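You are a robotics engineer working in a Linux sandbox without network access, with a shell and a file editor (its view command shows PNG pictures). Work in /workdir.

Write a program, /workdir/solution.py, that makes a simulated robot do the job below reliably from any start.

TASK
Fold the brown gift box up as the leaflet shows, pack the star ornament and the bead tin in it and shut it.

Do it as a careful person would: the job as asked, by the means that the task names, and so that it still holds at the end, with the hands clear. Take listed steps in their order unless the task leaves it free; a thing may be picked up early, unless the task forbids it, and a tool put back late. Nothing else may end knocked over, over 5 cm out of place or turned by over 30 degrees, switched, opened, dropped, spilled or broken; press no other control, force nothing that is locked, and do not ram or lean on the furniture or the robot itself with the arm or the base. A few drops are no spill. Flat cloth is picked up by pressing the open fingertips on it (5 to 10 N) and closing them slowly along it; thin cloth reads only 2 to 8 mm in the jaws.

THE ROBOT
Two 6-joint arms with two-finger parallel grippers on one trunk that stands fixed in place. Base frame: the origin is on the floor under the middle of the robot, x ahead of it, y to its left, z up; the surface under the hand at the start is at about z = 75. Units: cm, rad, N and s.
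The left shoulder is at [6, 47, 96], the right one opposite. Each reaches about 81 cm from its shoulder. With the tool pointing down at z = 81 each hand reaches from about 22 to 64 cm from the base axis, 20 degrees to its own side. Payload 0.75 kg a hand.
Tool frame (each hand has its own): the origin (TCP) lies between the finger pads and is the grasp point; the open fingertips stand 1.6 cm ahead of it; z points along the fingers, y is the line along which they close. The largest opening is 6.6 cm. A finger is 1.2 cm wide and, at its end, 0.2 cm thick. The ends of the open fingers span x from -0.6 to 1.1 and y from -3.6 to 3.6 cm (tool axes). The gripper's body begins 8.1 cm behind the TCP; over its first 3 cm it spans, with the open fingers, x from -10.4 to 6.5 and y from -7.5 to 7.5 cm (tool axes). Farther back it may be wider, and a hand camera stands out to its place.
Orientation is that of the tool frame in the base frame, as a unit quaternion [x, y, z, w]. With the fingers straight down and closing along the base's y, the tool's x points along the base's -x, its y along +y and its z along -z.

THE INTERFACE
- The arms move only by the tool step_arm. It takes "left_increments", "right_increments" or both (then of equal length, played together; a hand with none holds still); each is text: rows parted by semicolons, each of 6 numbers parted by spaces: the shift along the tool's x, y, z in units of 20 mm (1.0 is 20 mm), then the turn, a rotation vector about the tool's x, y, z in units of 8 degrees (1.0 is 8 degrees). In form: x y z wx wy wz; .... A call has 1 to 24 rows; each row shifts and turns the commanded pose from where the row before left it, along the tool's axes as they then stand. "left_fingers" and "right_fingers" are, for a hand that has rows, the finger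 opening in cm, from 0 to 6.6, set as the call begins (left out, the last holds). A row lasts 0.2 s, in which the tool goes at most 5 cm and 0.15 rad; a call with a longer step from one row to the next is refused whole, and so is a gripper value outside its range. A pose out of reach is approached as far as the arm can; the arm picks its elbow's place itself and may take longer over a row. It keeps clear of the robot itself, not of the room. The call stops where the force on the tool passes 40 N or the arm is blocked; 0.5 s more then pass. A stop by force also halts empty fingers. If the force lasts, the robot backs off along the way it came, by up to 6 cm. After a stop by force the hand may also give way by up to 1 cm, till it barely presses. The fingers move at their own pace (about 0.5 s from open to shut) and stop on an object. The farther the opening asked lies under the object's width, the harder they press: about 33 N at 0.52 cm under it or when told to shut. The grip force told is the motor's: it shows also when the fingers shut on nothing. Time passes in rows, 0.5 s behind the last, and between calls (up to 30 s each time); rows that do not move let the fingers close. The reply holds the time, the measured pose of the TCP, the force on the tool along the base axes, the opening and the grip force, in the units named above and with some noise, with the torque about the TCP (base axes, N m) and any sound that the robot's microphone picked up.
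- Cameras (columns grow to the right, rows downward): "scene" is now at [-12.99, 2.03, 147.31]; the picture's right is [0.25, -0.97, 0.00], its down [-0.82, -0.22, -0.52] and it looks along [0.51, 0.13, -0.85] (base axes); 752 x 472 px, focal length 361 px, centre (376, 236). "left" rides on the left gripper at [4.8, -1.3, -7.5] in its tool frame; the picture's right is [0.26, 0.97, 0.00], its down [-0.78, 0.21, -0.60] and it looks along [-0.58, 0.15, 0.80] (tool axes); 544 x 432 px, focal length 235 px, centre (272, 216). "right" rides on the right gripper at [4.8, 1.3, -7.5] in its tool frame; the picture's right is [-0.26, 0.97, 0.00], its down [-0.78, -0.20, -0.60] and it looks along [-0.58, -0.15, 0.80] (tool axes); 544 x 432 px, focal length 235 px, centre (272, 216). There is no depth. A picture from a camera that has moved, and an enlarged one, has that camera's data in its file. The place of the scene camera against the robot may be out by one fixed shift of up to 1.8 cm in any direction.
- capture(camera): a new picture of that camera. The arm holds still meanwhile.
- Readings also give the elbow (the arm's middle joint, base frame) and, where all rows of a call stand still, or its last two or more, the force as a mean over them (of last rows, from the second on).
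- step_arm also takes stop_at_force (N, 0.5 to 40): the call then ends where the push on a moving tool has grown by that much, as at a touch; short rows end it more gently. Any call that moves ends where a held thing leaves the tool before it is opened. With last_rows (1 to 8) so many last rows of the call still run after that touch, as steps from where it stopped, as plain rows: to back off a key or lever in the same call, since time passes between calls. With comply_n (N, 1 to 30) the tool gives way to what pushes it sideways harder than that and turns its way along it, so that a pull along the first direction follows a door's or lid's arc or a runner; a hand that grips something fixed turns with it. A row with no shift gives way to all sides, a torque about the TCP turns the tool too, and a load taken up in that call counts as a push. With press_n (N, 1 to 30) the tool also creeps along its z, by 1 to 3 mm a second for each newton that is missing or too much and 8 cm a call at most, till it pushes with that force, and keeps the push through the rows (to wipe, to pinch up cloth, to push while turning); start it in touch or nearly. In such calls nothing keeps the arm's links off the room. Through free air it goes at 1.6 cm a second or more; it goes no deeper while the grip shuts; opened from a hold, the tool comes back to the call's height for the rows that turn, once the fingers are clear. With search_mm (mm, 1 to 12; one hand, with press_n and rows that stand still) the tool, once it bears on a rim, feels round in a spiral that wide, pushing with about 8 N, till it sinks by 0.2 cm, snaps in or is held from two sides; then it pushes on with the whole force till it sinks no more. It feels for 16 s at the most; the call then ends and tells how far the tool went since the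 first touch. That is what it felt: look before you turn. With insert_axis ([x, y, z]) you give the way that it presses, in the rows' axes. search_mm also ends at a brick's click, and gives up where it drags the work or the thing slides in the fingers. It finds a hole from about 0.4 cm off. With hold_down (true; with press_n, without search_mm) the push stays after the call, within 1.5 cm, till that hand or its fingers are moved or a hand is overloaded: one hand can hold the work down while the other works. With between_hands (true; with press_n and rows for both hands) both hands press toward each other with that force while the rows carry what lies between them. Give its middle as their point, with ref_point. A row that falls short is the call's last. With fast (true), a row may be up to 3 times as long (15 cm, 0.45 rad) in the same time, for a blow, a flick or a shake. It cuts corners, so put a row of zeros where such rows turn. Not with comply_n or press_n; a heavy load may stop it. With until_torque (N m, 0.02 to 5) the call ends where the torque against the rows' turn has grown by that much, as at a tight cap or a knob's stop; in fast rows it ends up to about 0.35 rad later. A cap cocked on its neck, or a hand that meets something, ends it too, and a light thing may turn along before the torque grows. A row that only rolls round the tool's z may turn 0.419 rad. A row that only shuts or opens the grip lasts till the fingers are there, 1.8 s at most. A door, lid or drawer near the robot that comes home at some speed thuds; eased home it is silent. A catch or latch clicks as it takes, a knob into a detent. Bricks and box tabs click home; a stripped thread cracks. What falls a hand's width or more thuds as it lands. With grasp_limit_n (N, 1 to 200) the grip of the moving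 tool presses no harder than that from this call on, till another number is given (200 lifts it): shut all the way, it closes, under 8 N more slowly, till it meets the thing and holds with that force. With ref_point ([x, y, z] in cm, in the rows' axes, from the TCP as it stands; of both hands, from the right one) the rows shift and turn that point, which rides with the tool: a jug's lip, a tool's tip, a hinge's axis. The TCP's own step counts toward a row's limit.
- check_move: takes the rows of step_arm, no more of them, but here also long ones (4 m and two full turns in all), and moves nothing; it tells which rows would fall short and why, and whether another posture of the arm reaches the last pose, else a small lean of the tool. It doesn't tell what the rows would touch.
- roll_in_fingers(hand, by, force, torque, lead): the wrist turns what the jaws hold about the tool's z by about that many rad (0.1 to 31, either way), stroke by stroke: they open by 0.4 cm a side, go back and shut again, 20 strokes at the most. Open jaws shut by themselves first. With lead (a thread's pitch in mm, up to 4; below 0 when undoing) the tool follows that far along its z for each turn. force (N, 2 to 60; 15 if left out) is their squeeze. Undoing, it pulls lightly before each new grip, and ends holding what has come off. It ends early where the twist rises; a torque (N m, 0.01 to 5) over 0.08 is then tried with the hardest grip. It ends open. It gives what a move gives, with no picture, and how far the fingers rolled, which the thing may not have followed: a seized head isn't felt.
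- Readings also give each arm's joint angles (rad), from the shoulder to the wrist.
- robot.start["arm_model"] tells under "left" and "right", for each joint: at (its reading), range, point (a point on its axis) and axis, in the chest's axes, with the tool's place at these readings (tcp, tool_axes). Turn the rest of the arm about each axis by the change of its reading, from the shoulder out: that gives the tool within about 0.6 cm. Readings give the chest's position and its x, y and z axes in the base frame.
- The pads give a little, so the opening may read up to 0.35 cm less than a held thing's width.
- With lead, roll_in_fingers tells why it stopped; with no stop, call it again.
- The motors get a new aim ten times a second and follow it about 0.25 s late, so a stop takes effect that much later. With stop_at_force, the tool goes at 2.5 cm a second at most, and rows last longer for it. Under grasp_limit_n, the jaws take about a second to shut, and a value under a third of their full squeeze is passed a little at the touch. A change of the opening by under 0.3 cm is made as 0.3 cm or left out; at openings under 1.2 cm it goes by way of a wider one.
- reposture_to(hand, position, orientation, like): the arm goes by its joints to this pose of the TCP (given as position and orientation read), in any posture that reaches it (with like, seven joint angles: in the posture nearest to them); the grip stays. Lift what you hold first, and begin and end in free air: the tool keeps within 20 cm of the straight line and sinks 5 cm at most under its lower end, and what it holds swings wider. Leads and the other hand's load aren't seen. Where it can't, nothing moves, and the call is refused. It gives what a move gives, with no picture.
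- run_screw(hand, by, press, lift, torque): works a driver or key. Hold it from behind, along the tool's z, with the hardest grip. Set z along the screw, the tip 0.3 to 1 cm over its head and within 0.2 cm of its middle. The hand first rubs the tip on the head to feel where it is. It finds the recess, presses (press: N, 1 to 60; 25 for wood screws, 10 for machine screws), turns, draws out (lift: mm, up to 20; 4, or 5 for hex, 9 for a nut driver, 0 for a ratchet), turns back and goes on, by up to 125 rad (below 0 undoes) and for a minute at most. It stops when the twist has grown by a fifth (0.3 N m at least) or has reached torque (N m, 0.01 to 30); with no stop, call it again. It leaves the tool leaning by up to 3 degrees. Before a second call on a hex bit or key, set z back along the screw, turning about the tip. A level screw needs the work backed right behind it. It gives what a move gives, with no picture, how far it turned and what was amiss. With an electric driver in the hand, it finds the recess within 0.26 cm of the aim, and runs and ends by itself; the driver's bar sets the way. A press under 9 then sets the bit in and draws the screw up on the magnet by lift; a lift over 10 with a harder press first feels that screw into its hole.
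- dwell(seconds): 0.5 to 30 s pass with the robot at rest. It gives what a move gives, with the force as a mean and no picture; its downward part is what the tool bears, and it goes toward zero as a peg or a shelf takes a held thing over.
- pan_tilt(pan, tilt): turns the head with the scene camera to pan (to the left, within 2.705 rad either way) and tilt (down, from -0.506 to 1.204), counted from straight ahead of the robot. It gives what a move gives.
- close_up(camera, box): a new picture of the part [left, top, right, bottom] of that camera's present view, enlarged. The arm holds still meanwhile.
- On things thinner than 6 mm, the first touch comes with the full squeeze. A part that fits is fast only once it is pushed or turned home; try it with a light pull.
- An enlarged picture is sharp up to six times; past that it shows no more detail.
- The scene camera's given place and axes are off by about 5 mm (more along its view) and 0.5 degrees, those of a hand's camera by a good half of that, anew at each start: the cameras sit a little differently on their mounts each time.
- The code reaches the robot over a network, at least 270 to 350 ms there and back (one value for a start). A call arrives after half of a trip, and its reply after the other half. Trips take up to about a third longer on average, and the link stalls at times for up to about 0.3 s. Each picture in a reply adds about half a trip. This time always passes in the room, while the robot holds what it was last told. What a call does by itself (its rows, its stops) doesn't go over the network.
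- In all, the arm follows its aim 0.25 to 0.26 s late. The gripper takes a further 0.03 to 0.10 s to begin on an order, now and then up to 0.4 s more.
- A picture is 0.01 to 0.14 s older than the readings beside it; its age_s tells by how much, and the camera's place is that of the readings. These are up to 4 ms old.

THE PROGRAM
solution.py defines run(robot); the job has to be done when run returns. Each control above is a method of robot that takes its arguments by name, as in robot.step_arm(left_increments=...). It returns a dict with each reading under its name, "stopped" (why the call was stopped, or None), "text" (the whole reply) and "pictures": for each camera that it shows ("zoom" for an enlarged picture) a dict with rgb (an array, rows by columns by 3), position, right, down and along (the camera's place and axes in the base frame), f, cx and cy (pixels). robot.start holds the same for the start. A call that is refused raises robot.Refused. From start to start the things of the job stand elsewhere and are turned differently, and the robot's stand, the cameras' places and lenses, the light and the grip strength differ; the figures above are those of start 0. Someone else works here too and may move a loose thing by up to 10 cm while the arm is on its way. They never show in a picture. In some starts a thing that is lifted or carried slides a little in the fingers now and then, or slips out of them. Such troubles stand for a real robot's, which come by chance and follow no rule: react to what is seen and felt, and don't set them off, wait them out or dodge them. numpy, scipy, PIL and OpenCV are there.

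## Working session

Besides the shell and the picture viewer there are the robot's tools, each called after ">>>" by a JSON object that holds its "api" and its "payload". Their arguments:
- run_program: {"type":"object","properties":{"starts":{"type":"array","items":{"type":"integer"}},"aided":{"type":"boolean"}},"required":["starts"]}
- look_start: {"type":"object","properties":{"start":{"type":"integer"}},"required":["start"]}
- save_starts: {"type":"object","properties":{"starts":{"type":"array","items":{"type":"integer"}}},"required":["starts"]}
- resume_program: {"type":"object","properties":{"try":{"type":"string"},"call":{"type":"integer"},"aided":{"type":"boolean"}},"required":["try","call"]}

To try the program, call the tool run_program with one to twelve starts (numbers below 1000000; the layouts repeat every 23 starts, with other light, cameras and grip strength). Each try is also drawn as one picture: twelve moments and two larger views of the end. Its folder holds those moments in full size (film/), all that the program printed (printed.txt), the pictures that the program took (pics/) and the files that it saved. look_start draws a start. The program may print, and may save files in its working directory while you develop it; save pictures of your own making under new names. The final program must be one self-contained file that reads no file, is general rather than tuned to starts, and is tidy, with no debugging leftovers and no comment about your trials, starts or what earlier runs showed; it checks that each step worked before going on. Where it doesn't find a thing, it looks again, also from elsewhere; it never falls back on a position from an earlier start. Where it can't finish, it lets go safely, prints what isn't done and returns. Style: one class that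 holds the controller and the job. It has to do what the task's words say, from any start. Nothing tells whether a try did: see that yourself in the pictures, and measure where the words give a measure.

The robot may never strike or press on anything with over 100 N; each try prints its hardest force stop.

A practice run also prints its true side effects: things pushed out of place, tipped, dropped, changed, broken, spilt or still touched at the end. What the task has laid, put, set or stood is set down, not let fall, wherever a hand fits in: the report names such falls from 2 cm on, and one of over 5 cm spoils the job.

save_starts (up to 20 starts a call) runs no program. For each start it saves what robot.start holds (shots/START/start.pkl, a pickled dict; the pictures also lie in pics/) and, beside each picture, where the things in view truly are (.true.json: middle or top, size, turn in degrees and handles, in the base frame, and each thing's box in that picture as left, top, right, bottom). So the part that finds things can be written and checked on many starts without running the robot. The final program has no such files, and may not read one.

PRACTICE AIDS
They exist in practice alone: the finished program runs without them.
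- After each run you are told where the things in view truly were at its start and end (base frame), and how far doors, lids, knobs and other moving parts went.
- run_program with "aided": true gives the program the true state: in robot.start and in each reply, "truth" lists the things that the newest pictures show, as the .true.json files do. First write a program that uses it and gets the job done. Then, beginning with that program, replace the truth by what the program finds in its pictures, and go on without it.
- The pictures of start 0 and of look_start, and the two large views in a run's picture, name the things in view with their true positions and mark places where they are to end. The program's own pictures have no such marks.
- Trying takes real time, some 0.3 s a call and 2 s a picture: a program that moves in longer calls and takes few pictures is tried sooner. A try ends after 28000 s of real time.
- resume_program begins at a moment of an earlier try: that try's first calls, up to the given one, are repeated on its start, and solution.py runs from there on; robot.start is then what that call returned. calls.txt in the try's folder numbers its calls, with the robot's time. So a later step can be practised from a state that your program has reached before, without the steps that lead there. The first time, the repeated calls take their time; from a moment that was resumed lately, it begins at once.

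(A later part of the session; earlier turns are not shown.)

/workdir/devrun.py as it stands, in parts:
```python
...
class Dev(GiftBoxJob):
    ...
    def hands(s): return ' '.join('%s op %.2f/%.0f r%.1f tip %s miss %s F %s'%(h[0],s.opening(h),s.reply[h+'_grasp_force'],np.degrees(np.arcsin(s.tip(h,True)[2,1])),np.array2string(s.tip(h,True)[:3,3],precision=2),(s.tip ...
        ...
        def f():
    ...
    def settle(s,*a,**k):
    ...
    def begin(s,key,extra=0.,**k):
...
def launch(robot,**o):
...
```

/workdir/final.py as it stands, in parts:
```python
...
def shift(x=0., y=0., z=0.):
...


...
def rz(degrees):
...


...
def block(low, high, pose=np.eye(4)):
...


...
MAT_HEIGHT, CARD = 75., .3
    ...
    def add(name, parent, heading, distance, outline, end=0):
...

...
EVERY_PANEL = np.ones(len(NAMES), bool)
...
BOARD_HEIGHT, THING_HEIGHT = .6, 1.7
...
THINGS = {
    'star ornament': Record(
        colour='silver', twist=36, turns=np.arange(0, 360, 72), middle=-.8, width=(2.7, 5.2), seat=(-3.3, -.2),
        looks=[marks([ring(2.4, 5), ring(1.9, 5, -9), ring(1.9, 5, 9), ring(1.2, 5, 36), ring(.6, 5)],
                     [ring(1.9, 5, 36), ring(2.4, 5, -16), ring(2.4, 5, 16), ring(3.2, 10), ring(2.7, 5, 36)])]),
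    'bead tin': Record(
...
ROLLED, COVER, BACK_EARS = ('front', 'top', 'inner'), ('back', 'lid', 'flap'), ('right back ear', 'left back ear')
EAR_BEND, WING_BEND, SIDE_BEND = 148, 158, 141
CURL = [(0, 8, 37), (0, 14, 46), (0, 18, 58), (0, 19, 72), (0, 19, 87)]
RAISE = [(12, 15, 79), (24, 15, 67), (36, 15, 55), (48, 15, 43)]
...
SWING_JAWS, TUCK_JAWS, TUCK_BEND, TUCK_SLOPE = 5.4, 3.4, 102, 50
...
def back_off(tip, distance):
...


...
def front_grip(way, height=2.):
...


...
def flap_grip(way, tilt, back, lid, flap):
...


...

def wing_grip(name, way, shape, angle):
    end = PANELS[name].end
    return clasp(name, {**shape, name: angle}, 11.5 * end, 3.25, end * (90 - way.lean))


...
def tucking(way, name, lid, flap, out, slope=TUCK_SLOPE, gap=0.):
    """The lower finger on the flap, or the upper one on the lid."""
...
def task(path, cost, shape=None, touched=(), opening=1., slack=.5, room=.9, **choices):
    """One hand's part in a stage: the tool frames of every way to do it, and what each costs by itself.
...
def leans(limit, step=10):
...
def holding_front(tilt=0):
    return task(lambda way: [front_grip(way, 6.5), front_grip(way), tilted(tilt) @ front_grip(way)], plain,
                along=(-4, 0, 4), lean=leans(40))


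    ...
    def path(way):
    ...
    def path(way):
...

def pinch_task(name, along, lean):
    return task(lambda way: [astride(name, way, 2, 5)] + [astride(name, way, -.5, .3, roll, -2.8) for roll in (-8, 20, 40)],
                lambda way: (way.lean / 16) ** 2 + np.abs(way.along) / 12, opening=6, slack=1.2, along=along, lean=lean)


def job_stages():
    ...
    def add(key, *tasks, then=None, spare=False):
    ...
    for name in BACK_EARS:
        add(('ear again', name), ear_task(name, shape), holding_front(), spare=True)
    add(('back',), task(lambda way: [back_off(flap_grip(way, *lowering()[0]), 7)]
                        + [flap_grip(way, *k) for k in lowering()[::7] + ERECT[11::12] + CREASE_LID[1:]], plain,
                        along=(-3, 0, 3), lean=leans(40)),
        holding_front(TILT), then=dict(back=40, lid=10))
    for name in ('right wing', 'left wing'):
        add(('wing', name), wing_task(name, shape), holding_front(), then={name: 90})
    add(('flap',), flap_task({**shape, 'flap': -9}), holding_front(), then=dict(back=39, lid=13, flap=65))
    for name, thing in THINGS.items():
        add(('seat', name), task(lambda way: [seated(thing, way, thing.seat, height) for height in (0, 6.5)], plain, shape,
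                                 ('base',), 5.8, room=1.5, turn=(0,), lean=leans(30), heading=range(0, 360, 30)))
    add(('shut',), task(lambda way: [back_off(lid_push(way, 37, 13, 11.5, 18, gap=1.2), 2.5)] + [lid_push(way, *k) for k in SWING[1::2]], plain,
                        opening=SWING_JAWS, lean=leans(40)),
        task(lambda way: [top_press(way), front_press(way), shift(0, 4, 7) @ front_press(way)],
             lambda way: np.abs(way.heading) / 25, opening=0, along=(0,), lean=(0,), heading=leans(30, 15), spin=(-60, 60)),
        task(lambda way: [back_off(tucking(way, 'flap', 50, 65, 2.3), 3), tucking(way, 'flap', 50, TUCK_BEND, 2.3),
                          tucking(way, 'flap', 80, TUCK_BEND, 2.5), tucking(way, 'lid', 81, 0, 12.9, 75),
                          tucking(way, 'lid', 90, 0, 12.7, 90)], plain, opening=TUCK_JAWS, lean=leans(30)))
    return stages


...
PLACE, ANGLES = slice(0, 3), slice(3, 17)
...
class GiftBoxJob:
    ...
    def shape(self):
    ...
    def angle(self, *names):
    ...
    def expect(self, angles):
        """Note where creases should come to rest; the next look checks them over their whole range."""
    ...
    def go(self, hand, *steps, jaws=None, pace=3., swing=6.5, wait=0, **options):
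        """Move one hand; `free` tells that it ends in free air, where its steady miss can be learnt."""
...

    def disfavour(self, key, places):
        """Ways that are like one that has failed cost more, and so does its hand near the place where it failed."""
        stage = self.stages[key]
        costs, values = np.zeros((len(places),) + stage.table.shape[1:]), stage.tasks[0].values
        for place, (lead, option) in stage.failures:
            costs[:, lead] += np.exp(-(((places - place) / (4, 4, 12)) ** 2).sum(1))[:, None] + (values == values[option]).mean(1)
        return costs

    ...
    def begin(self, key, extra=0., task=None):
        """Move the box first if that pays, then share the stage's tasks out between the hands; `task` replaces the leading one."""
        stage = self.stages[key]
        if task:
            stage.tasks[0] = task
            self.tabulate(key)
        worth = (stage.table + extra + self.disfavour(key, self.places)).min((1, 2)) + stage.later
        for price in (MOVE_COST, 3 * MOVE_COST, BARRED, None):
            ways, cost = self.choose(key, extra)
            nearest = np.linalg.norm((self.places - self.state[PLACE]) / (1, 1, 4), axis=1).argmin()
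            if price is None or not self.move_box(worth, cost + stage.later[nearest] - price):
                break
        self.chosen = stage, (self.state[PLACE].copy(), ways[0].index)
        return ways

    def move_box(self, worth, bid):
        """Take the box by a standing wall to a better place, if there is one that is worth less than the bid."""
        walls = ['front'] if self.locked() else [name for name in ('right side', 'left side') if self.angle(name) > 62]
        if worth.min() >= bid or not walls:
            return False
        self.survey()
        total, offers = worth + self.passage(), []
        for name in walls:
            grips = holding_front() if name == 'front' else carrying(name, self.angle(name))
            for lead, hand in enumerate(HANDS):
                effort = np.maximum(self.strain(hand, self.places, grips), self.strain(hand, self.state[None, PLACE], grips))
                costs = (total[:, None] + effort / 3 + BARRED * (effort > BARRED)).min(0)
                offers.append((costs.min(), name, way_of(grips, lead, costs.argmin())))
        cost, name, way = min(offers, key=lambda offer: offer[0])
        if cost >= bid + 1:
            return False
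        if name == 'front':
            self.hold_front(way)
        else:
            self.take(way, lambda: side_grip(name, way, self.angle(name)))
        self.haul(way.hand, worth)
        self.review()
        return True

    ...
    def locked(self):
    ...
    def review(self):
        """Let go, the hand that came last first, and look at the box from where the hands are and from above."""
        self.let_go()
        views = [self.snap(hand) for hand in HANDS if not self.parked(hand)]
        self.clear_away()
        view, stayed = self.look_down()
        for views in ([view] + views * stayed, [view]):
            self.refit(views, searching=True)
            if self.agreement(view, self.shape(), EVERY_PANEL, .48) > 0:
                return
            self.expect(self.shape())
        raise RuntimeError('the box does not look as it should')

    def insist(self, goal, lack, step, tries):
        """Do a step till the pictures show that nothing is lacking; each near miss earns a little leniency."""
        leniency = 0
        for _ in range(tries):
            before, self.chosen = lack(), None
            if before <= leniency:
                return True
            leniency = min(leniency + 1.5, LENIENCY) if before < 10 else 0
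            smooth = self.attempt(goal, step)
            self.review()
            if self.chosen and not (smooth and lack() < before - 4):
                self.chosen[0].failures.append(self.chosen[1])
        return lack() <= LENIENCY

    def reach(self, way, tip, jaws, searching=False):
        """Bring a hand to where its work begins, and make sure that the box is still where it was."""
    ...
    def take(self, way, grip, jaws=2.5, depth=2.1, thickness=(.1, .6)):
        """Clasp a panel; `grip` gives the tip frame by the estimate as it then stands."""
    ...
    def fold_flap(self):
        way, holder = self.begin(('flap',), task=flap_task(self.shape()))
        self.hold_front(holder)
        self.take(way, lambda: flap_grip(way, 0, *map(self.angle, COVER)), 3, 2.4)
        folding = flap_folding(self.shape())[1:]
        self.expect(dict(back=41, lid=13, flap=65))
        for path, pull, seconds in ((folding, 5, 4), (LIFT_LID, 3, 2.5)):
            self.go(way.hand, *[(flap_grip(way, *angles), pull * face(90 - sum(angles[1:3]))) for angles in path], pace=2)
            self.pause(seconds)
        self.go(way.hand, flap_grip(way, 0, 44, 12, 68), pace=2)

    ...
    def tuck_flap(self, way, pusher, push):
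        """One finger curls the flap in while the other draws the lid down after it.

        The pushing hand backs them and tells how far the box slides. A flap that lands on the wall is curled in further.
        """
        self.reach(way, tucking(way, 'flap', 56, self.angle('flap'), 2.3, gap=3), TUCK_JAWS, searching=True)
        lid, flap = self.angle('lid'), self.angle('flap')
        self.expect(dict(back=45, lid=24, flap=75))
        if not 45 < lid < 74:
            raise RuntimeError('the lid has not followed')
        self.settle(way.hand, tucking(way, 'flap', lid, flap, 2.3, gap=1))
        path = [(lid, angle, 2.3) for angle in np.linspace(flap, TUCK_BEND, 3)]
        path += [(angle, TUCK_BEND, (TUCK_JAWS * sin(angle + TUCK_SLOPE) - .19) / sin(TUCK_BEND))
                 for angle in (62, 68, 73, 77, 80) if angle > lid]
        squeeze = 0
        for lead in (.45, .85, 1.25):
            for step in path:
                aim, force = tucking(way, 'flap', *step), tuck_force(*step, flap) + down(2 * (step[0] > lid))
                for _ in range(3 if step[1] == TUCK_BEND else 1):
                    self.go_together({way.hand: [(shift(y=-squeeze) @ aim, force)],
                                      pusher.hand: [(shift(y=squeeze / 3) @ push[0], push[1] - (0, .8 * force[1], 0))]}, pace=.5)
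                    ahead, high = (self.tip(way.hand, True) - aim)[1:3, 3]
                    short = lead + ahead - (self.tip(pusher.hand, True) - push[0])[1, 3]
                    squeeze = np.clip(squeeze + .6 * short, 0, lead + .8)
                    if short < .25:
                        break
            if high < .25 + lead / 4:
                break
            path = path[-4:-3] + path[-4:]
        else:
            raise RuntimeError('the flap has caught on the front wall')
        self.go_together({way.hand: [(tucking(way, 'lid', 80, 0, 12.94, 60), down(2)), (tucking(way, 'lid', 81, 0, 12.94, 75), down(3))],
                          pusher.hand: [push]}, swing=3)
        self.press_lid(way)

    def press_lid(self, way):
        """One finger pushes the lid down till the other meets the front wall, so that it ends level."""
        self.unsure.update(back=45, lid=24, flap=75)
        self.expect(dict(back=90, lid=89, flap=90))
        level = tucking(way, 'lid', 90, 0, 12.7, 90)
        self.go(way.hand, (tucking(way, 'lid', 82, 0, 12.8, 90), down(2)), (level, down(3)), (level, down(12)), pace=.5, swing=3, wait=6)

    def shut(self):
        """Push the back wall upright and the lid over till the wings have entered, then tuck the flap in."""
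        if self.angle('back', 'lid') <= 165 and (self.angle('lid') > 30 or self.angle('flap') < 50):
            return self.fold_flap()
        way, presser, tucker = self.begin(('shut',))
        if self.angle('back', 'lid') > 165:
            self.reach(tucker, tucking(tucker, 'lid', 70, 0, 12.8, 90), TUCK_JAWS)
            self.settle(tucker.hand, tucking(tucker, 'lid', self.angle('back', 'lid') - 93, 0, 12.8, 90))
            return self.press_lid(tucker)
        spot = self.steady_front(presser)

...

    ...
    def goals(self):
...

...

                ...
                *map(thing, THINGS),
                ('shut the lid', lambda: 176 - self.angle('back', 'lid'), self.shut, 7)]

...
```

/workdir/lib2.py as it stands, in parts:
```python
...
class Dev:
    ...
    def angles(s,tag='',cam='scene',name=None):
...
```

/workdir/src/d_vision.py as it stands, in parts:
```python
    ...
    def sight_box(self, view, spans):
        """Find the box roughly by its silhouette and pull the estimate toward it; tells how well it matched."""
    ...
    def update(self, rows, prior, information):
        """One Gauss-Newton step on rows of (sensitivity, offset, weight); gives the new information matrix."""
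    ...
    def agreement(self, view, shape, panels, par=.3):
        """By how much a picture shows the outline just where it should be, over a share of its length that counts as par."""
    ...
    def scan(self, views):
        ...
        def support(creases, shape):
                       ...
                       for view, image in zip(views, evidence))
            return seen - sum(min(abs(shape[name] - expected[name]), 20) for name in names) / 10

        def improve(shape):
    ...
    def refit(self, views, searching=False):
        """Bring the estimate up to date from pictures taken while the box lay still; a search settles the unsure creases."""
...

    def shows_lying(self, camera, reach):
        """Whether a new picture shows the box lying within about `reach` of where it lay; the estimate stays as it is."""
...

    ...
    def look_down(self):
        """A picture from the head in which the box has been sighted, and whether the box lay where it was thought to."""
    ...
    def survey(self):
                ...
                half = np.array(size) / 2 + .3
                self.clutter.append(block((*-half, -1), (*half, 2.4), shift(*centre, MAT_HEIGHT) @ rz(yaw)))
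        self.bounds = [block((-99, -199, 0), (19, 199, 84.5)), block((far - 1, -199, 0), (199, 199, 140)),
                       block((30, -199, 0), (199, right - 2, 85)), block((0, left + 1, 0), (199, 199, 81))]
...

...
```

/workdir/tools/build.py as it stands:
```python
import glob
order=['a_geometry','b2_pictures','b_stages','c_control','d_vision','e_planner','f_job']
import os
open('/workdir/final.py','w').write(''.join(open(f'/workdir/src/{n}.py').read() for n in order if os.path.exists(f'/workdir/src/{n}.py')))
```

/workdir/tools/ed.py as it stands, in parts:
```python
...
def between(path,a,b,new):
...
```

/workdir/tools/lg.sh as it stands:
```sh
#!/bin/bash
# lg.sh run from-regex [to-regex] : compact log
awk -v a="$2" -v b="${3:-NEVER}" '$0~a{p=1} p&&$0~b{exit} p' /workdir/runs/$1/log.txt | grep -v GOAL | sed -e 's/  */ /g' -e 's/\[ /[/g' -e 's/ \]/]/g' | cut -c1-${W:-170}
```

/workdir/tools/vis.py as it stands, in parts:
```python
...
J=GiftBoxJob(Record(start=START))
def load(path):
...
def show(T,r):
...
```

View /workdir/m.png

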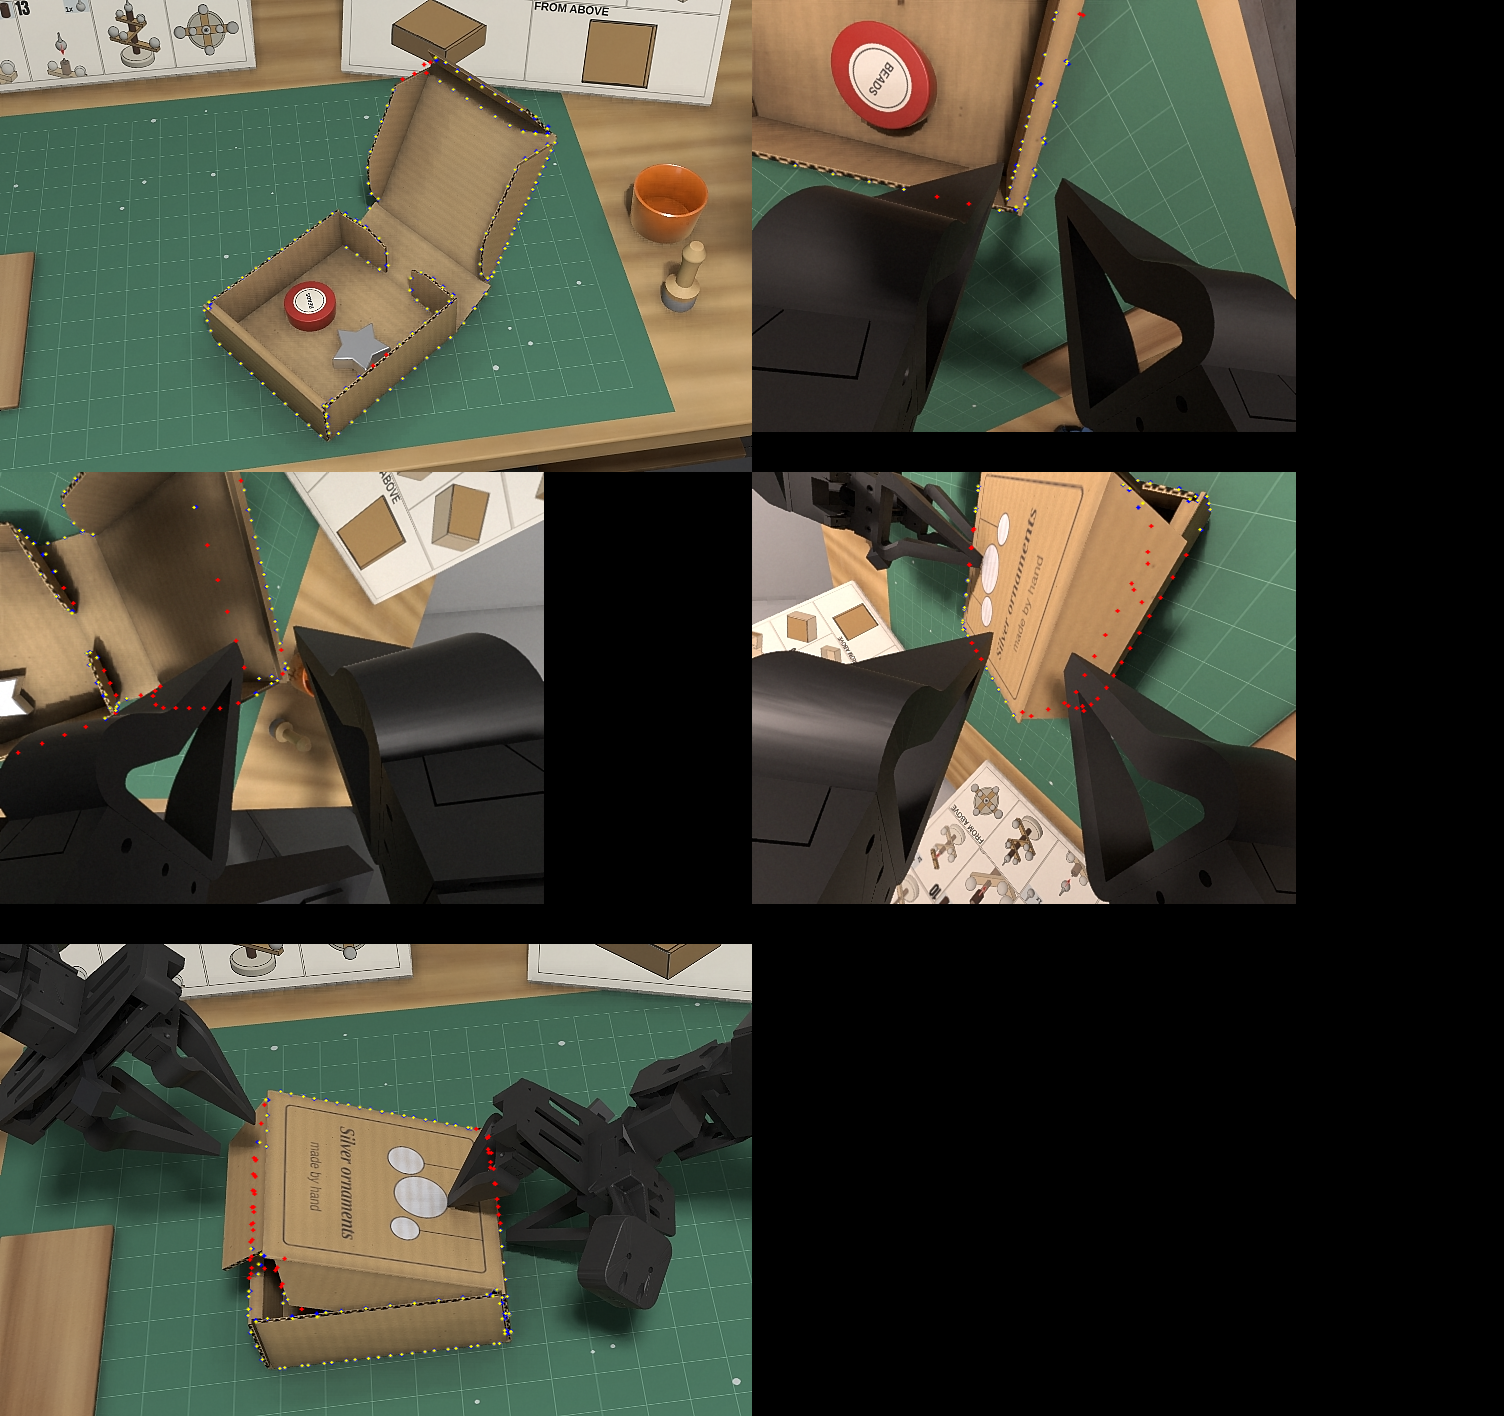

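```bash
cd /workdir; grep -h "flap=6[0-9]([+-][1-9][0-9])" runs/082_start100/log.txt runs/082_start111/log.txt runs/083_start131/log.txt | cut -c1-220; cat > tools/flapfit.py <<'EOF'
import sys,glob; sys.path.insert(0,'/workdir'); sys.path.insert(0,'/workdir/tools')
from vis import *
from multiprocessing import Pool
def one(f):
    r=pickle.load(open(f,'rb'))
    if not(r['step']=='shut' and r['released'] and r['engaged']): return
    r,views,T=load(f); J.engaged=r['engaged']; J.clicks=1
    old=dict(zip(NAMES[1:],r['after'][ANGLES]))
    J.expect(dict(flap=65)); t=time.time(); J.refit(views,True)
    return '%s old lid %+.0f flap %+.0f | new lid %+.0f flap %+.0f  %.1fs'%(f[14:],old['lid']-T.angles.get('lid',np.nan),old['flap']-T.angles.get('flap',np.nan),J.angle('lid')-T.angles.get('lid',np.nan),J.angle('flap')-T.angles.get('flap',np.nan),time.time()-t)
fs=[f for run in sys.argv[1:] for d in sorted(glob.glob(f'/workdir/runs/{run}*')) for f in sorted(glob.glob(d+'/fit*.pkl'))[-22:]]
with Pool(4) as p:
    for x in p.map(one,fs):
        if x: print(x)
EOF
nproc; OMP_NUM_THREADS=1 python tools/flapfit.py 082 083 095 096
```

```text
[593 1349s] fit 69 sl 0s true [26.9 36.6 -5. ] perr [ -3.3 -20.4 103.2] TILT37 | front=54(+34) inner=74(+16) back=29(+62) lid=16(+16) flap=65(+25) Rs=86(-4) Rw=91(-3) Ls=86(+5)
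[599 1358s] fit 70 ls 0s true [26.9 36.6 -5. ] perr [ -3.2 -20.2 103. ] TILT37 | inner=74(+16) back=29(+62) lid=16(+16) flap=65(+25) Rs=85(-3) Ls=86(+5)
[538 1232s] fit 61 s 0s true [ 41.   37.1 172. ] perr [   2.1   -3.4 -176.3]  | front=53(+38) inner=70(+20) back=33(+55) lid=21(+71) flap=65(-14) Ls=82(+10)
[547 1254s] fit 63 sl 0s true [ 41.   37.1 172. ] perr [   1.9   -3.4 -176.6]  | front=53(+39) inner=70(+20) back=33(+54) lid=21(+70) flap=65(-14) Rs=83(+3) Rf=83(+10) Ls=82(+11)
[556 1275s] fit 65 sl 0s true [ 41.   37.1 172. ] perr [   1.9   -3.5 -177.2]  | front=53(+39) inner=70(+20) back=33(+53) lid=21(+70) flap=65(-12) Rs=83(+3) Rf=83(+10) Ls=82(+12)
[566 1288s] fit 66 s 0s true [ 41.   37.1 172. ] perr [   2.1   -3.5 -176.4]  | front=53(+39) inner=70(+20) back=33(+52) lid=21(+69) flap=65(-12) Ls=82(+12)
[576 1303s] fit 67 s 0s true [ 41.   37.1 172. ] perr [   2.1   -3.5 -176.3]  | front=53(+39) inner=70(+20) back=33(+52) lid=21(+68) flap=65(-12) Ls=82(+12)
[586 1318s] fit 68 s 0s true [ 41.   37.1 172. ] perr [   2.1   -3.5 -176.4]  | front=53(+39) inner=70(+20) back=33(+52) lid=21(+67) flap=65(-12) Ls=82(+12)
[596 1334s] fit 69 s 0s true [ 41.   37.1 172. ] perr [   2.1   -3.5 -176.4]  | front=53(+39) inner=70(+20) back=33(+52) lid=21(+67) flap=65(-12) Ls=82(+12)
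[606 1349s] fit 70 s 0s true [ 41.   37.1 172. ] perr [   2.    -3.5 -176. ]  | front=53(+39) inner=70(+20) back=33(+51) lid=21(+68) flap=65(-12) Ls=82(+12)
[616 1363s] fit 71 s 0s true [ 41.   37.1 172. ] perr [   2.1   -3.5 -176.2]  | front=53(+39) inner=70(+20) back=33(+51) lid=21(+68) flap=65(-12) Ls=82(+12)
[626 1378s] fit 72 s 0s true [ 41.   37.1 172. ] perr [   2.1   -3.5 -176.2]  | front=53(+39) inner=70(+20) back=33(+51) lid=21(+67) flap=65(-12) Ls=82(+12)
[636 1393s] fit 73 s 0s true [ 41.   37.1 172. ] perr [   2.1   -3.5 -176.3]  | front=53(+39) inner=70(+20) back=33(+51) lid=21(+67) flap=65(-12) Rw=90(-3) Ls=82(+12)
[816 1822s] fit 89 s 3s true [26.  47.4  0. ] perr [ 20.  -38.4  -5.5] TILT79 | front=90(+5) back=33(+50) lid=23(+72) flap=69(-13) Rb=85(+7)
[816 1822s] fit 90 s 11s true [26.  47.4  0. ] perr [ 21.9 -38.5  -5.8] TILT79 | front=90(+6) top=76(+14) inner=103(-12) back=33(+66) lid=23(+67) flap=69(-19) Rs=90(-34) Rb=85(+8) Rw=92(+0) Ls=89(+21) Lb=84(+6) Lw=88(+4)
2
082_start103/fit077.pkl old lid +0 flap -2 | new lid +1 flap -4  7.5s
082_start104/fit084.pkl old lid +0 flap -1 | new lid +0 flap -2  7.1s
082_start109/fit070.pkl old lid +0 flap -1 | new lid +0 flap -3  7.2s
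082_start112/fit068.pkl old lid +0 flap -1 | new lid +0 flap -2  6.2s
082_start113/fit070.pkl old lid -1 flap -1 | new lid -1 flap -2  7.5s
082_start94/fit073.pkl old lid -0 flap -2 | new lid +0 flap -3  7.1s
082_start95/fit070.pkl old lid +1 flap -1 | new lid +1 flap -4  6.0s
082_start96/fit069.pkl old lid +1 flap -2 | new lid +1 flap -3  6.6s
083_start100/fit089.pkl old lid -1 flap -1 | new lid -1 flap -2  7.2s
083_start101/fit069.pkl old lid +1 flap -2 | new lid +1 flap -3  7.2s
083_start109/fit073.pkl old lid +0 flap -2 | new lid +0 flap -3  6.9s
083_start110/fit079.pkl old lid +0 flap -1 | new lid +1 flap -2  7.2s
083_start114/fit079.pkl old lid +1 flap -1 | new lid +1 flap -1  6.5s
083_start115/fit073.pkl old lid +1 flap -1 | new lid +1 flap -3  7.0s
083_start116/fit086.pkl old lid -3 flap -2 | new lid -2 flap -3  8.8s
083_start129/fit082.pkl old lid +1 flap -1 | new lid +1 flap -4  6.0s
083_start130/fit076.pkl old lid -1 flap +4 | new lid -2 flap -4  6.4s
083_start131/fit088.pkl old lid -35 flap +3 | new lid -35 flap -16  8.7s
083_start97/fit069.pkl old lid +0 flap -1 | new lid +0 flap -1  7.1s
095_start231/fit097.pkl old lid +2 flap -1 | new lid +2 flap -3  8.0s
095_start232/fit082.pkl old lid +0 flap -2 | new lid +0 flap -4  7.0s
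095_start234/fit076.pkl old lid +1 flap -2 | new lid +2 flap -3  6.9s
095_start235/fit095.pkl old lid -0 flap +0 | new lid -0 flap -0  5.6s
095_start236/fit075.pkl old lid +2 flap -1 | new lid +2 flap -3  6.4s
095_start236/fit086.pkl old lid -0 flap +23 | new lid +0 flap -1  6.3s
095_start236/fit095.pkl old lid +1 flap -2 | new lid +2 flap -3  6.5s
095_start241/fit088.pkl old lid +1 flap -1 | new lid +0 flap -5  7.4s
095_start242/fit091.pkl old lid -0 flap +27 | new lid -0 flap -1  7.3s
095_start244/fit085.pkl old lid +1 flap -2 | new lid +1 flap -4  6.5s
095_start245/fit091.pkl old lid +1 flap -2 | new lid +1 flap -3  7.1s
095_start246/fit087.pkl old lid -1 flap -2 | new lid -0 flap -4  6.7s
095_start247/fit073.pkl old lid +1 flap -2 | new lid +1 flap -4  6.5s
096_start242/fit091.pkl old lid -0 flap +27 | new lid -0 flap -2  3.3s
```

```bash
cd /workdir; cp -r src old/src_095; cat > /tmp/e1.py <<'EOF'
import sys; sys.path.insert(0,'/workdir/tools'); from ed import *
sub(D,"""            return seen - sum(min(abs(shape[name] - expected[name]), 20) for name in names) / 10
""","""            unsprung = max(0, shape['flap'] - FLAP_REST - 7) * (shape['back'] + shape['lid'] < 150)
            return seen - unsprung - sum(min(abs(shape[name] - expected[name]), 20) for name in names) / 10
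""")
sub(B,"EAR_BEND, WING_BEND, SIDE_BEND = 148, 158, 141\n","EAR_BEND, WING_BEND, SIDE_BEND, FLAP_REST = 148, 158, 141, 65\nSPRUNG_OPEN = dict(back=45, lid=24, flap=FLAP_REST)\n")
sub(B,"[front_grip(way, 6.5), front_grip(way),","[front_grip(way, 8.1), front_grip(way),")
sub(D,"""                self.clutter.append(block((*-half, -1), (*half, 2.4), shift(*centre, MAT_HEIGHT) @ rz(yaw)))
""","""                top = BOARD_HEIGHT if half.max() > 6.5 and self.set_down == THINGS.keys() else 2.4
                self.clutter.append(block((*-half, -1), (*half, top), shift(*centre, MAT_HEIGHT) @ rz(yaw)))
""")
between(F,"        view, stayed = self.look_down()\n        for views in","    def insist",'''        view, stayed = self.look_down()
        if self.recognise([view] + views * stayed):
            return
        if self.locked():
            self.unsure.update(SPRUNG_OPEN)
            view, _ = self.look_down()
        else:
            self.expect(self.shape())
        if not self.recognise([view]):
            raise RuntimeError('the box does not look as it should')

''')
sub(D,"    def shows_lying(",'''    def recognise(self, views):
        """Settle the unsure creases; tells whether the first picture bears the outcome out."""
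        self.refit(views, searching=True)
        return self.agreement(views[0], self.shape(), EVERY_PANEL, .48) > 0

    def shows_lying(''')
sub(F,"self.chosen[0].failures.append(self.chosen[1])","self.blame(*self.chosen)")
sub(E,"self.chosen = stage, (self.state[PLACE].copy(), ways[0].index)","self.chosen = stage, self.state[PLACE].copy(), ways")
sub(E,"    def disfavour(self",'''    @staticmethod
    def blame(stage, place, ways):
        """Remember a failure, so that the next try goes about it differently with both hands."""
        stage.failures.append((place, ways[0].index))
        for helping, way in zip(stage.tasks[1:], ways[1:]):
            helping.costs = helping.costs + (helping.values == helping.values[way.index[1]]).mean(1) / 2

    def disfavour(self''')
sub(F,"        self.expect(dict(back=45, lid=24, flap=75))\n","        self.expect(SPRUNG_OPEN)\n")
sub(F,"        self.unsure.update(back=45, lid=24, flap=75)\n","        self.unsure.update(SPRUNG_OPEN)\n")
sub(F,"self.expect(dict(back=41, lid=13, flap=65))","self.expect(dict(back=41, lid=13, flap=FLAP_REST))")
sub(B,"then=dict(back=39, lid=13, flap=65))","then=dict(back=39, lid=13, flap=FLAP_REST))")
sub(F,"""                    if short < .25:
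                        break
            if high""","""                    if short < .25:
                        break
                if high > 1:
                    break
            if high""")
EOF
python /tmp/e1.py; python tools/build.py; cat > /tmp/t1.py <<'EOF'
import sys,glob; sys.path.insert(0,'/workdir'); sys.path.insert(0,'/workdir/tools')
from vis import *
for f in ['095_start242/fit086','095_start236/fit081','095_start242/fit092','096_start242/fit092','095_start236/fit076','095_start235/fit090']:
    r,views,T=load('/workdir/runs/'+f+'.pkl'); J.engaged=r['engaged']; J.clicks=1
    J.refit(views,True); print(f,show(T,r),np.round([J.angle(n) for n in COVER]))
# the sprung-open box that was taken for shut
r,views,T=load('/workdir/runs/095_start242/fit093.pkl'); J.clicks=1; J.engaged=[]
print(J.state[PLACE],np.round([J.angle(n) for n in COVER]),J.unsure)
print(J.recognise(views)); J.unsure.update(SPRUNG_OPEN)
print(J.sight_box(views[0],(13,13,30)),J.state[PLACE]); print(J.recognise(views),J.state[PLACE],np.round([J.angle(n) for n in COVER]),T.place)
EOF
python /tmp/t1.py
```

```text
095_start242/fit086 [-0.1  0.1  0.2] back=30(+1) lid=30(-2) flap=65(+4) [31. 29. 69.]
095_start236/fit081 [ 0.   0.  -0.6] back=35(+0) lid=24(-1) flap=64(+5) [35. 23. 69.]
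095_start242/fit092 [-0.1  0.1  0.4] flap=-4(-0) [87. 77. -4.]
096_start242/fit092 [-0.2  0.1  0.6] back=86(-35) lid=75(-22) flap=27(+1) Lb=89(-3) [50. 53. 28.]
095_start236/fit076 [ 0.  -0.2 -0.5] Rf=90(+4) [51. 52. 33.]
095_start235/fit090 [0.1 0.3 0.4] lid=24(+2) flap=64(+0) Rf=90(+10) [33. 26. 64.]
[47.6  3.8 -1.4] [87. 77. -4.] {}
False
0.9432901052965058 [47.5  7.  -0.9]
True [47.8  7.  -0.2] [50. 53.  0.] [47.9  6.9  0. ]
```

```bash
cd /workdir; cat > /tmp/e2.py <<'EOF'
import sys; sys.path.insert(0,'/workdir/tools'); from ed import *
between(F,"    def shut(self):","        spot = self.steady_front",'''    def reopen(self):
        """A lid that has come down with its flap outside stays there, so lift it by the flap till it springs open."""
        way, = self.begin(('reopen',), task=reopening_task(self.shape()))
        self.take(way, lambda: flap_grip(way, 0, *map(self.angle, COVER)), 3, 2.4)
        path = [flap_grip(way, *angles) for angles in reopening(self.shape())]
        self.expect(dict(back=50, lid=40))
        self.go(way.hand, *path, pace=1.2)

    def shut(self):
        """Push the back wall upright and the lid over till the wings have entered, then tuck the flap in."""
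        if self.angle('flap') < 50 or self.angle('lid') > 30 and self.angle('back', 'lid') <= 165:
            return self.reopen() if self.angle('back', 'lid') > 135 else self.fold_flap()
        way, presser, tucker = self.begin(('shut',))
        if self.angle('back', 'lid') > 165:
            self.reach(tucker, tucking(tucker, 'lid', 70, 0, 12.8, 90), TUCK_JAWS)
            self.settle(tucker.hand, tucking(tucker, 'lid', self.angle('back', 'lid') - 93, 0, 12.8, 90))
            return self.press_lid(tucker)
''')
sub(F,"lambda: 176 - self.angle('back', 'lid'), self.shut, 7)","lambda: max(176 - self.angle('back', 'lid'), 55 - self.angle('flap')), self.shut, 9)")
sub(B,"def wing_grip(",'''def reopening(shape):
    return np.linspace((0, *(shape[name] for name in COVER)), (0, 70, 45, shape['flap']), 6)


def wing_grip(''')
sub(B,"def pinch_task(",'''def reopening_task(shape):
    def path(way):
        grips = [flap_grip(way, *angles) for angles in reopening(shape)]
        return [back_off(grips[0], 5), *grips]

    return task(path, plain, along=(-4, 0, 4), lean=leans(40, 8))


def pinch_task(''')
sub(B,"    return stages","    add(('reopen',), reopening_task(dict(back=88, lid=76, flap=10)), spare=True)\n    return stages")
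sub(E,"""        if worth.min() >= bid or not walls:""","""        if worth.min() >= bid or not walls or self.angle('back', 'lid') > 135:""")
EOF
python /tmp/e2.py; python tools/build.py; cat > solution.py <<'EOF'
import sys; sys.path.insert(0,'/workdir')
from devrun import launch
def run(robot): launch(robot,REPAIR=False,resume='/workdir/runs/095_start242/ck893.pkl')
EOF
```

```text
(no output)
```

>>> {"api": "resume_program", "payload": {"try": "095_start242", "call": 893, "aided": true}}

```text
start 242: the program ran to its end; ended at 2164 s after 112 calls; force stops 0; side effects: none; picture: runs/097_start242/film.png
truly, at the start (base frame, cm): brown gift box middle [42.5, 2.8, 75.1], turned 151.0 degrees; star ornament middle [40.2, 30.5, 76.4], turned -80.0 degrees; brown gift box inside top [42.4, 2.7, 75.3], turned 151.0 degrees; bead tin middle [49.5, 30.5, 76.4], turned -90.0 degrees; brown gift box right side middle [33.5, 7.7, 75.1], turned to -0.0 degrees (shut 90.0, open 0.0); brown gift box right back ear middle [28.4, -1.6, 75.1], turned to 0.0 degrees (shut 90.0, open 0.0); brown gift box back wall middle [37.3, -6.6, 75.1], turned to -0.0 degrees (shut 90.0, open 0.0); brown gift box right front ear middle [38.6, 17.2, 75.1], turned to -0.0 degrees (shut 90.0, open 0.0); brown gift box right lid wing middle [24.2, -11.4, 75.1], turned to 0.0 degrees (shut 90.0, open 0.0); brown gift box front wall middle [47.6, 12.3, 75.1], turned to -0.0 degrees (shut 90.0, open 0.0); brown gift box left side middle [51.4, -2.0, 75.1], turned to -0.0 degrees (shut 90.0, open 0.0); brown gift box lid middle [32.4, -15.5, 75.1], turned to 0.0 degrees (shut 90.0, open 0.0); brown gift box left back ear middle [46.3, -11.4, 75.1], turned to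 0.0 degrees (shut 90.0, open 0.0); brown gift box wall top middle [49.0, 14.8, 75.1], turned to -0.0 degrees (shut 90.0, open 0.0); brown gift box left lid wing middle [40.3, -20.2, 75.1], turned to 0.0 degrees (shut 90.0, open 0.0); brown gift box inner wall middle [50.3, 17.3, 75.1], turned to -0.0 degrees (shut 90.0, open 0.0)
truly, at the end (base frame, cm): brown gift box middle [37.6, 5.8, 75.1], turned -159.0 degrees; brown gift box inside top [37.7, 5.6, 75.3], turned -159.0 degrees; folded yellow t-shirt middle [40.0, 46.5, 78.1], turned -89.0 degrees; paint dabber middle [39.0, -34.5, 78.9], turned 90.0 degrees; folded red t-shirt middle [41.0, 46.9, 76.0], turned -91.0 degrees; ornament board middle [44.9, 30.5, 75.3], turned -90.0 degrees; orange beaker middle [49.0, -36.0, 77.3], turned 90.0 degrees; brown gift box wall top middle [34.7, 13.1, 80.3], turned to 90.4 degrees (shut 90.0, open 0.0); brown gift box front wall middle [34.6, 13.4, 77.7], turned to 89.4 degrees (shut 90.0, open 0.0); brown gift box inner wall middle [34.9, 12.7, 77.7], turned to 88.8 degrees (shut 90.0, open 0.0); brown gift box lid flap middle [35.0, 12.3, 77.9], turned to 86.3 degrees (shut 90.0, open 0.0); brown gift box right front ear middle [30.4, 11.4, 77.7], turned to 89.6 degrees (shut 90.0, open 0.0)
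truly, parts that move: brown gift box right side turns from 90 (shut) to 0 (open) degrees: -0 at the start, -0 to 90.6 on the way, 90.2 at the end; brown gift box right back ear turns from 90 (shut) to 0 (open) degrees: 0 at the start, 0 to 90.1 on the way, 89.5 at the end; brown gift box back wall turns from 90 (shut) to 0 (open) degrees: -0 at the start, -0 to 90.5 on the way, 87.6 at the end; brown gift box right front ear turns from 90 (shut) to 0 (open) degrees: -0 at the start, -0 to 90 on the way, 89.6 at the end; brown gift box right lid wing turns from 90 (shut) to 0 (open) degrees: 0 at the start, 0 to 89.9 on the way, 88.5 at the end; brown gift box front wall turns from 90 (shut) to 0 (open) degrees: -0 at the start, -0 to 90.5 on the way, 89.4 at the end; brown gift box left side turns from 90 (shut) to 0 (open) degrees: -0 at the start, -0 to 89.7 on the way, 89.4 at the end; brown gift box lid turns from 90 (shut) to 0 (open) degrees: 0 at the start, 0 to 93.6 on the way, 93.4 at the end
The box is folded, packed and shut.
[1005 2164s] END real 203
```

```bash
cd /workdir; W=260 tools/lg.sh 097_start242 "GOAL" | cut -c1-200 | grep -v " move .* op .* op " | head -50; cp final.py solution.py
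```

```text
[893 1905s] BEGIN reopen [47. 8.6 -0.6] cost 0.1 ['left 0 0 180']
[896 1941s] fit 93 ls 0s true [47.1 8.5 -1.] perr [-0.1 0.1 0.6] | Rf=90(+6) Lb=89(-4)
[898 1944s] move l op 3.01/0 r68.7 tip [-0.02 10.81 11.16] miss [-0. 0. -0.2] F [-3 -1 1]
[899 1945s] move l op 3.01/0 r68.7 tip [0.15 10.84 11.35] miss [0.1 0.1 -0.] F [-1 -1 -1]
[900 1946s] move l op 3.01/0 r69.0 tip [-0.09 10.85 11.33] miss [-0.1 0.1 -0.] F [4 -1 -2]
[901 1948s] move l op 3.01/0 r68.6 tip [0. 7.99 10.18] miss [0. 0.1 -0.1] F [-3 1 1]
[902 1950s] move l op 0.19/33 r68.6 tip [0.06 7.97 10.16] miss [0.1 0.1 -0.1] F [-3 2 2]
[903 1954s] move l op 0.19/32 r20.0 tip [0.1 -2.67 20.12] miss [0.1 0.2 -0.3] F [-6 5 -2]
[907 1962s] fit 94 sl 4s true [47.2 9.1 0.] perr [-0.2 0. -0.1] | back=52(+1) lid=55(-1) Rb=88(+5)
[911 1975s] fit 95 ls 0s true [47.2 9.1 0.] perr [-0.2 0. -0.] | Rb=88(+5)
[913 1979s] move l op 2.50/0 r0.3 tip [-0.28 7.78 6.05] miss [-0.3 -0. -0.3] F [3 -1 -1]
[914 1980s] move l op 2.50/0 r0.0 tip [-0.05 7.76 6.37] miss [-0. -0.1 0.1] F [0 0 -2]
[915 1981s] move l op 2.50/0 r-0.1 tip [0.09 7.69 2.19] miss [0.1 -0.1 0.2] F [1 0 1]
[916 1983s] move l op 0.83/33 r0.1 tip [0.02 7.79 2.03] miss [0. -0. 0.] F [-3 2 2]
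[917 1986s] move l op 0.83/33 r-0.2 tip [-12.31 4.1 2.07] miss [0.2 0. 0.1] F [0 0 1]
[917 1986s] haul left [47. 9.1 -0.] -> [37.5 6. 22.5]
[921 1994s] fit 96 sl 0s true [37.8 5.9 22.] perr [-0.1 0.1 -0.] | Rf=90(+5) Rb=88(+5)
[921 1994s] BEGIN flap [37.7 6. 22.] cost 2.0 ['right 0 24 0', 'left 4 0 0']
[924 1999s] fit 97 ls 0s true [37.8 5.9 22.] perr [-0.1 0.1 -0.] | Rf=90(+5)
[926 2003s] move l op 2.53/0 r0.3 tip [4.04 7.68 1.98] miss [0. -0.1 -0.] F [1 -2 2]
[927 2005s] move l op 0.83/34 r0.3 tip [3.99 7.71 1.92] miss [-0. -0.1 -0.1] F [0 1 2]
[930 2013s] fit 98 r 0s true [37.8 5.8 22.] perr [-0.1 0.1 -0.1] | Rf=90(+5)
[949 2056s] fit 99 slr 8s true [37.8 5.6 22.] perr [-0.1 0.1 -0.4] | lid=25(+1) flap=64(-0) Rf=90(+5)
[949 2056s] BEGIN shut [37.7 5.7 21.6] cost 1.1 ['right 0 0', 'left 0 0 0 -60 0', 'left 10 0']
[949 2056s] bear left 0.0 0.0 0.0 -60.0 0.0
[952 2069s] fit 100 ls 1s true [37.8 5.6 22.] perr [-0.2 0.1 -0.3] | Rf=90(+4)
[954 2073s] move l op 0.00/23 r0.2 tip [0.14 7.32 6.3] miss [0.1 -0. -0.1] F [-3 4 1]
[955 2074s] move l op 0.00/23 r0.2 tip [0.12 7.36 6.35] miss [0.1 0. -0.1] F [1 -4 -2]
[956 2076s] move l op 0.00/23 r0.2 tip [0.16 7.46 5.3] miss [0.2 0.1 -0.3] F [2 -7 34]
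[958 2081s] move l op 0.00/23 r0.1 tip [0.14 7.34 7.01] miss [0.1 -0. -0.1] F [0 0 -2]
[960 2086s] move l op 0.00/23 r-50.2 tip [-0.19 7.7 6.31] miss [-0.2 0.1 -0.] F [1 -1 1]
[961 2087s] move l op 0.00/23 r-50.1 tip [0.14 7.4 6.45] miss [0.1 -0.2 0.1] F [-1 3 2]
[962 2088s] move l op 0.00/24 r-50.2 tip [0.01 7.67 6.29] miss [0. 0.1 -0.1] F [0 -1 1]
[963 2090s] move l op 0.00/24 r-50.0 tip [0. 7.76 5.43] miss [0. 0.2 -0.1] F [-1 1 11]
[965 2095s] fit 101 r 0s true [37.7 5.7 21.] perr [-0.2 0.1 0.7] | Rf=90(+4)
[981 2117s] lying shut left False 0.28 of 38 [37.7 5.7 21.] 0
[982 2117s] lying shut scene True 0.62 of 120 [37.7 5.7 21.] 0
[985 2123s] fit 102 ls 1s true [37.7 5.7 21.] perr [-0.2 0.1 0.7] | lid=67(-0) Rf=90(+3)
[999 2151s] move r op 5.38/0 r60.3 tip [0.02 -19.76 10.43] miss [0. -0.1 -0.2] F [5 1 -2]
[1005 2164s] fit 103 slr 9s true [37.6 5.8 21.] perr [-0.1 0. 0.4] | back=88(+1) lid=93(-4) flap=86(-12)
[1005 2164s] END real 203
```

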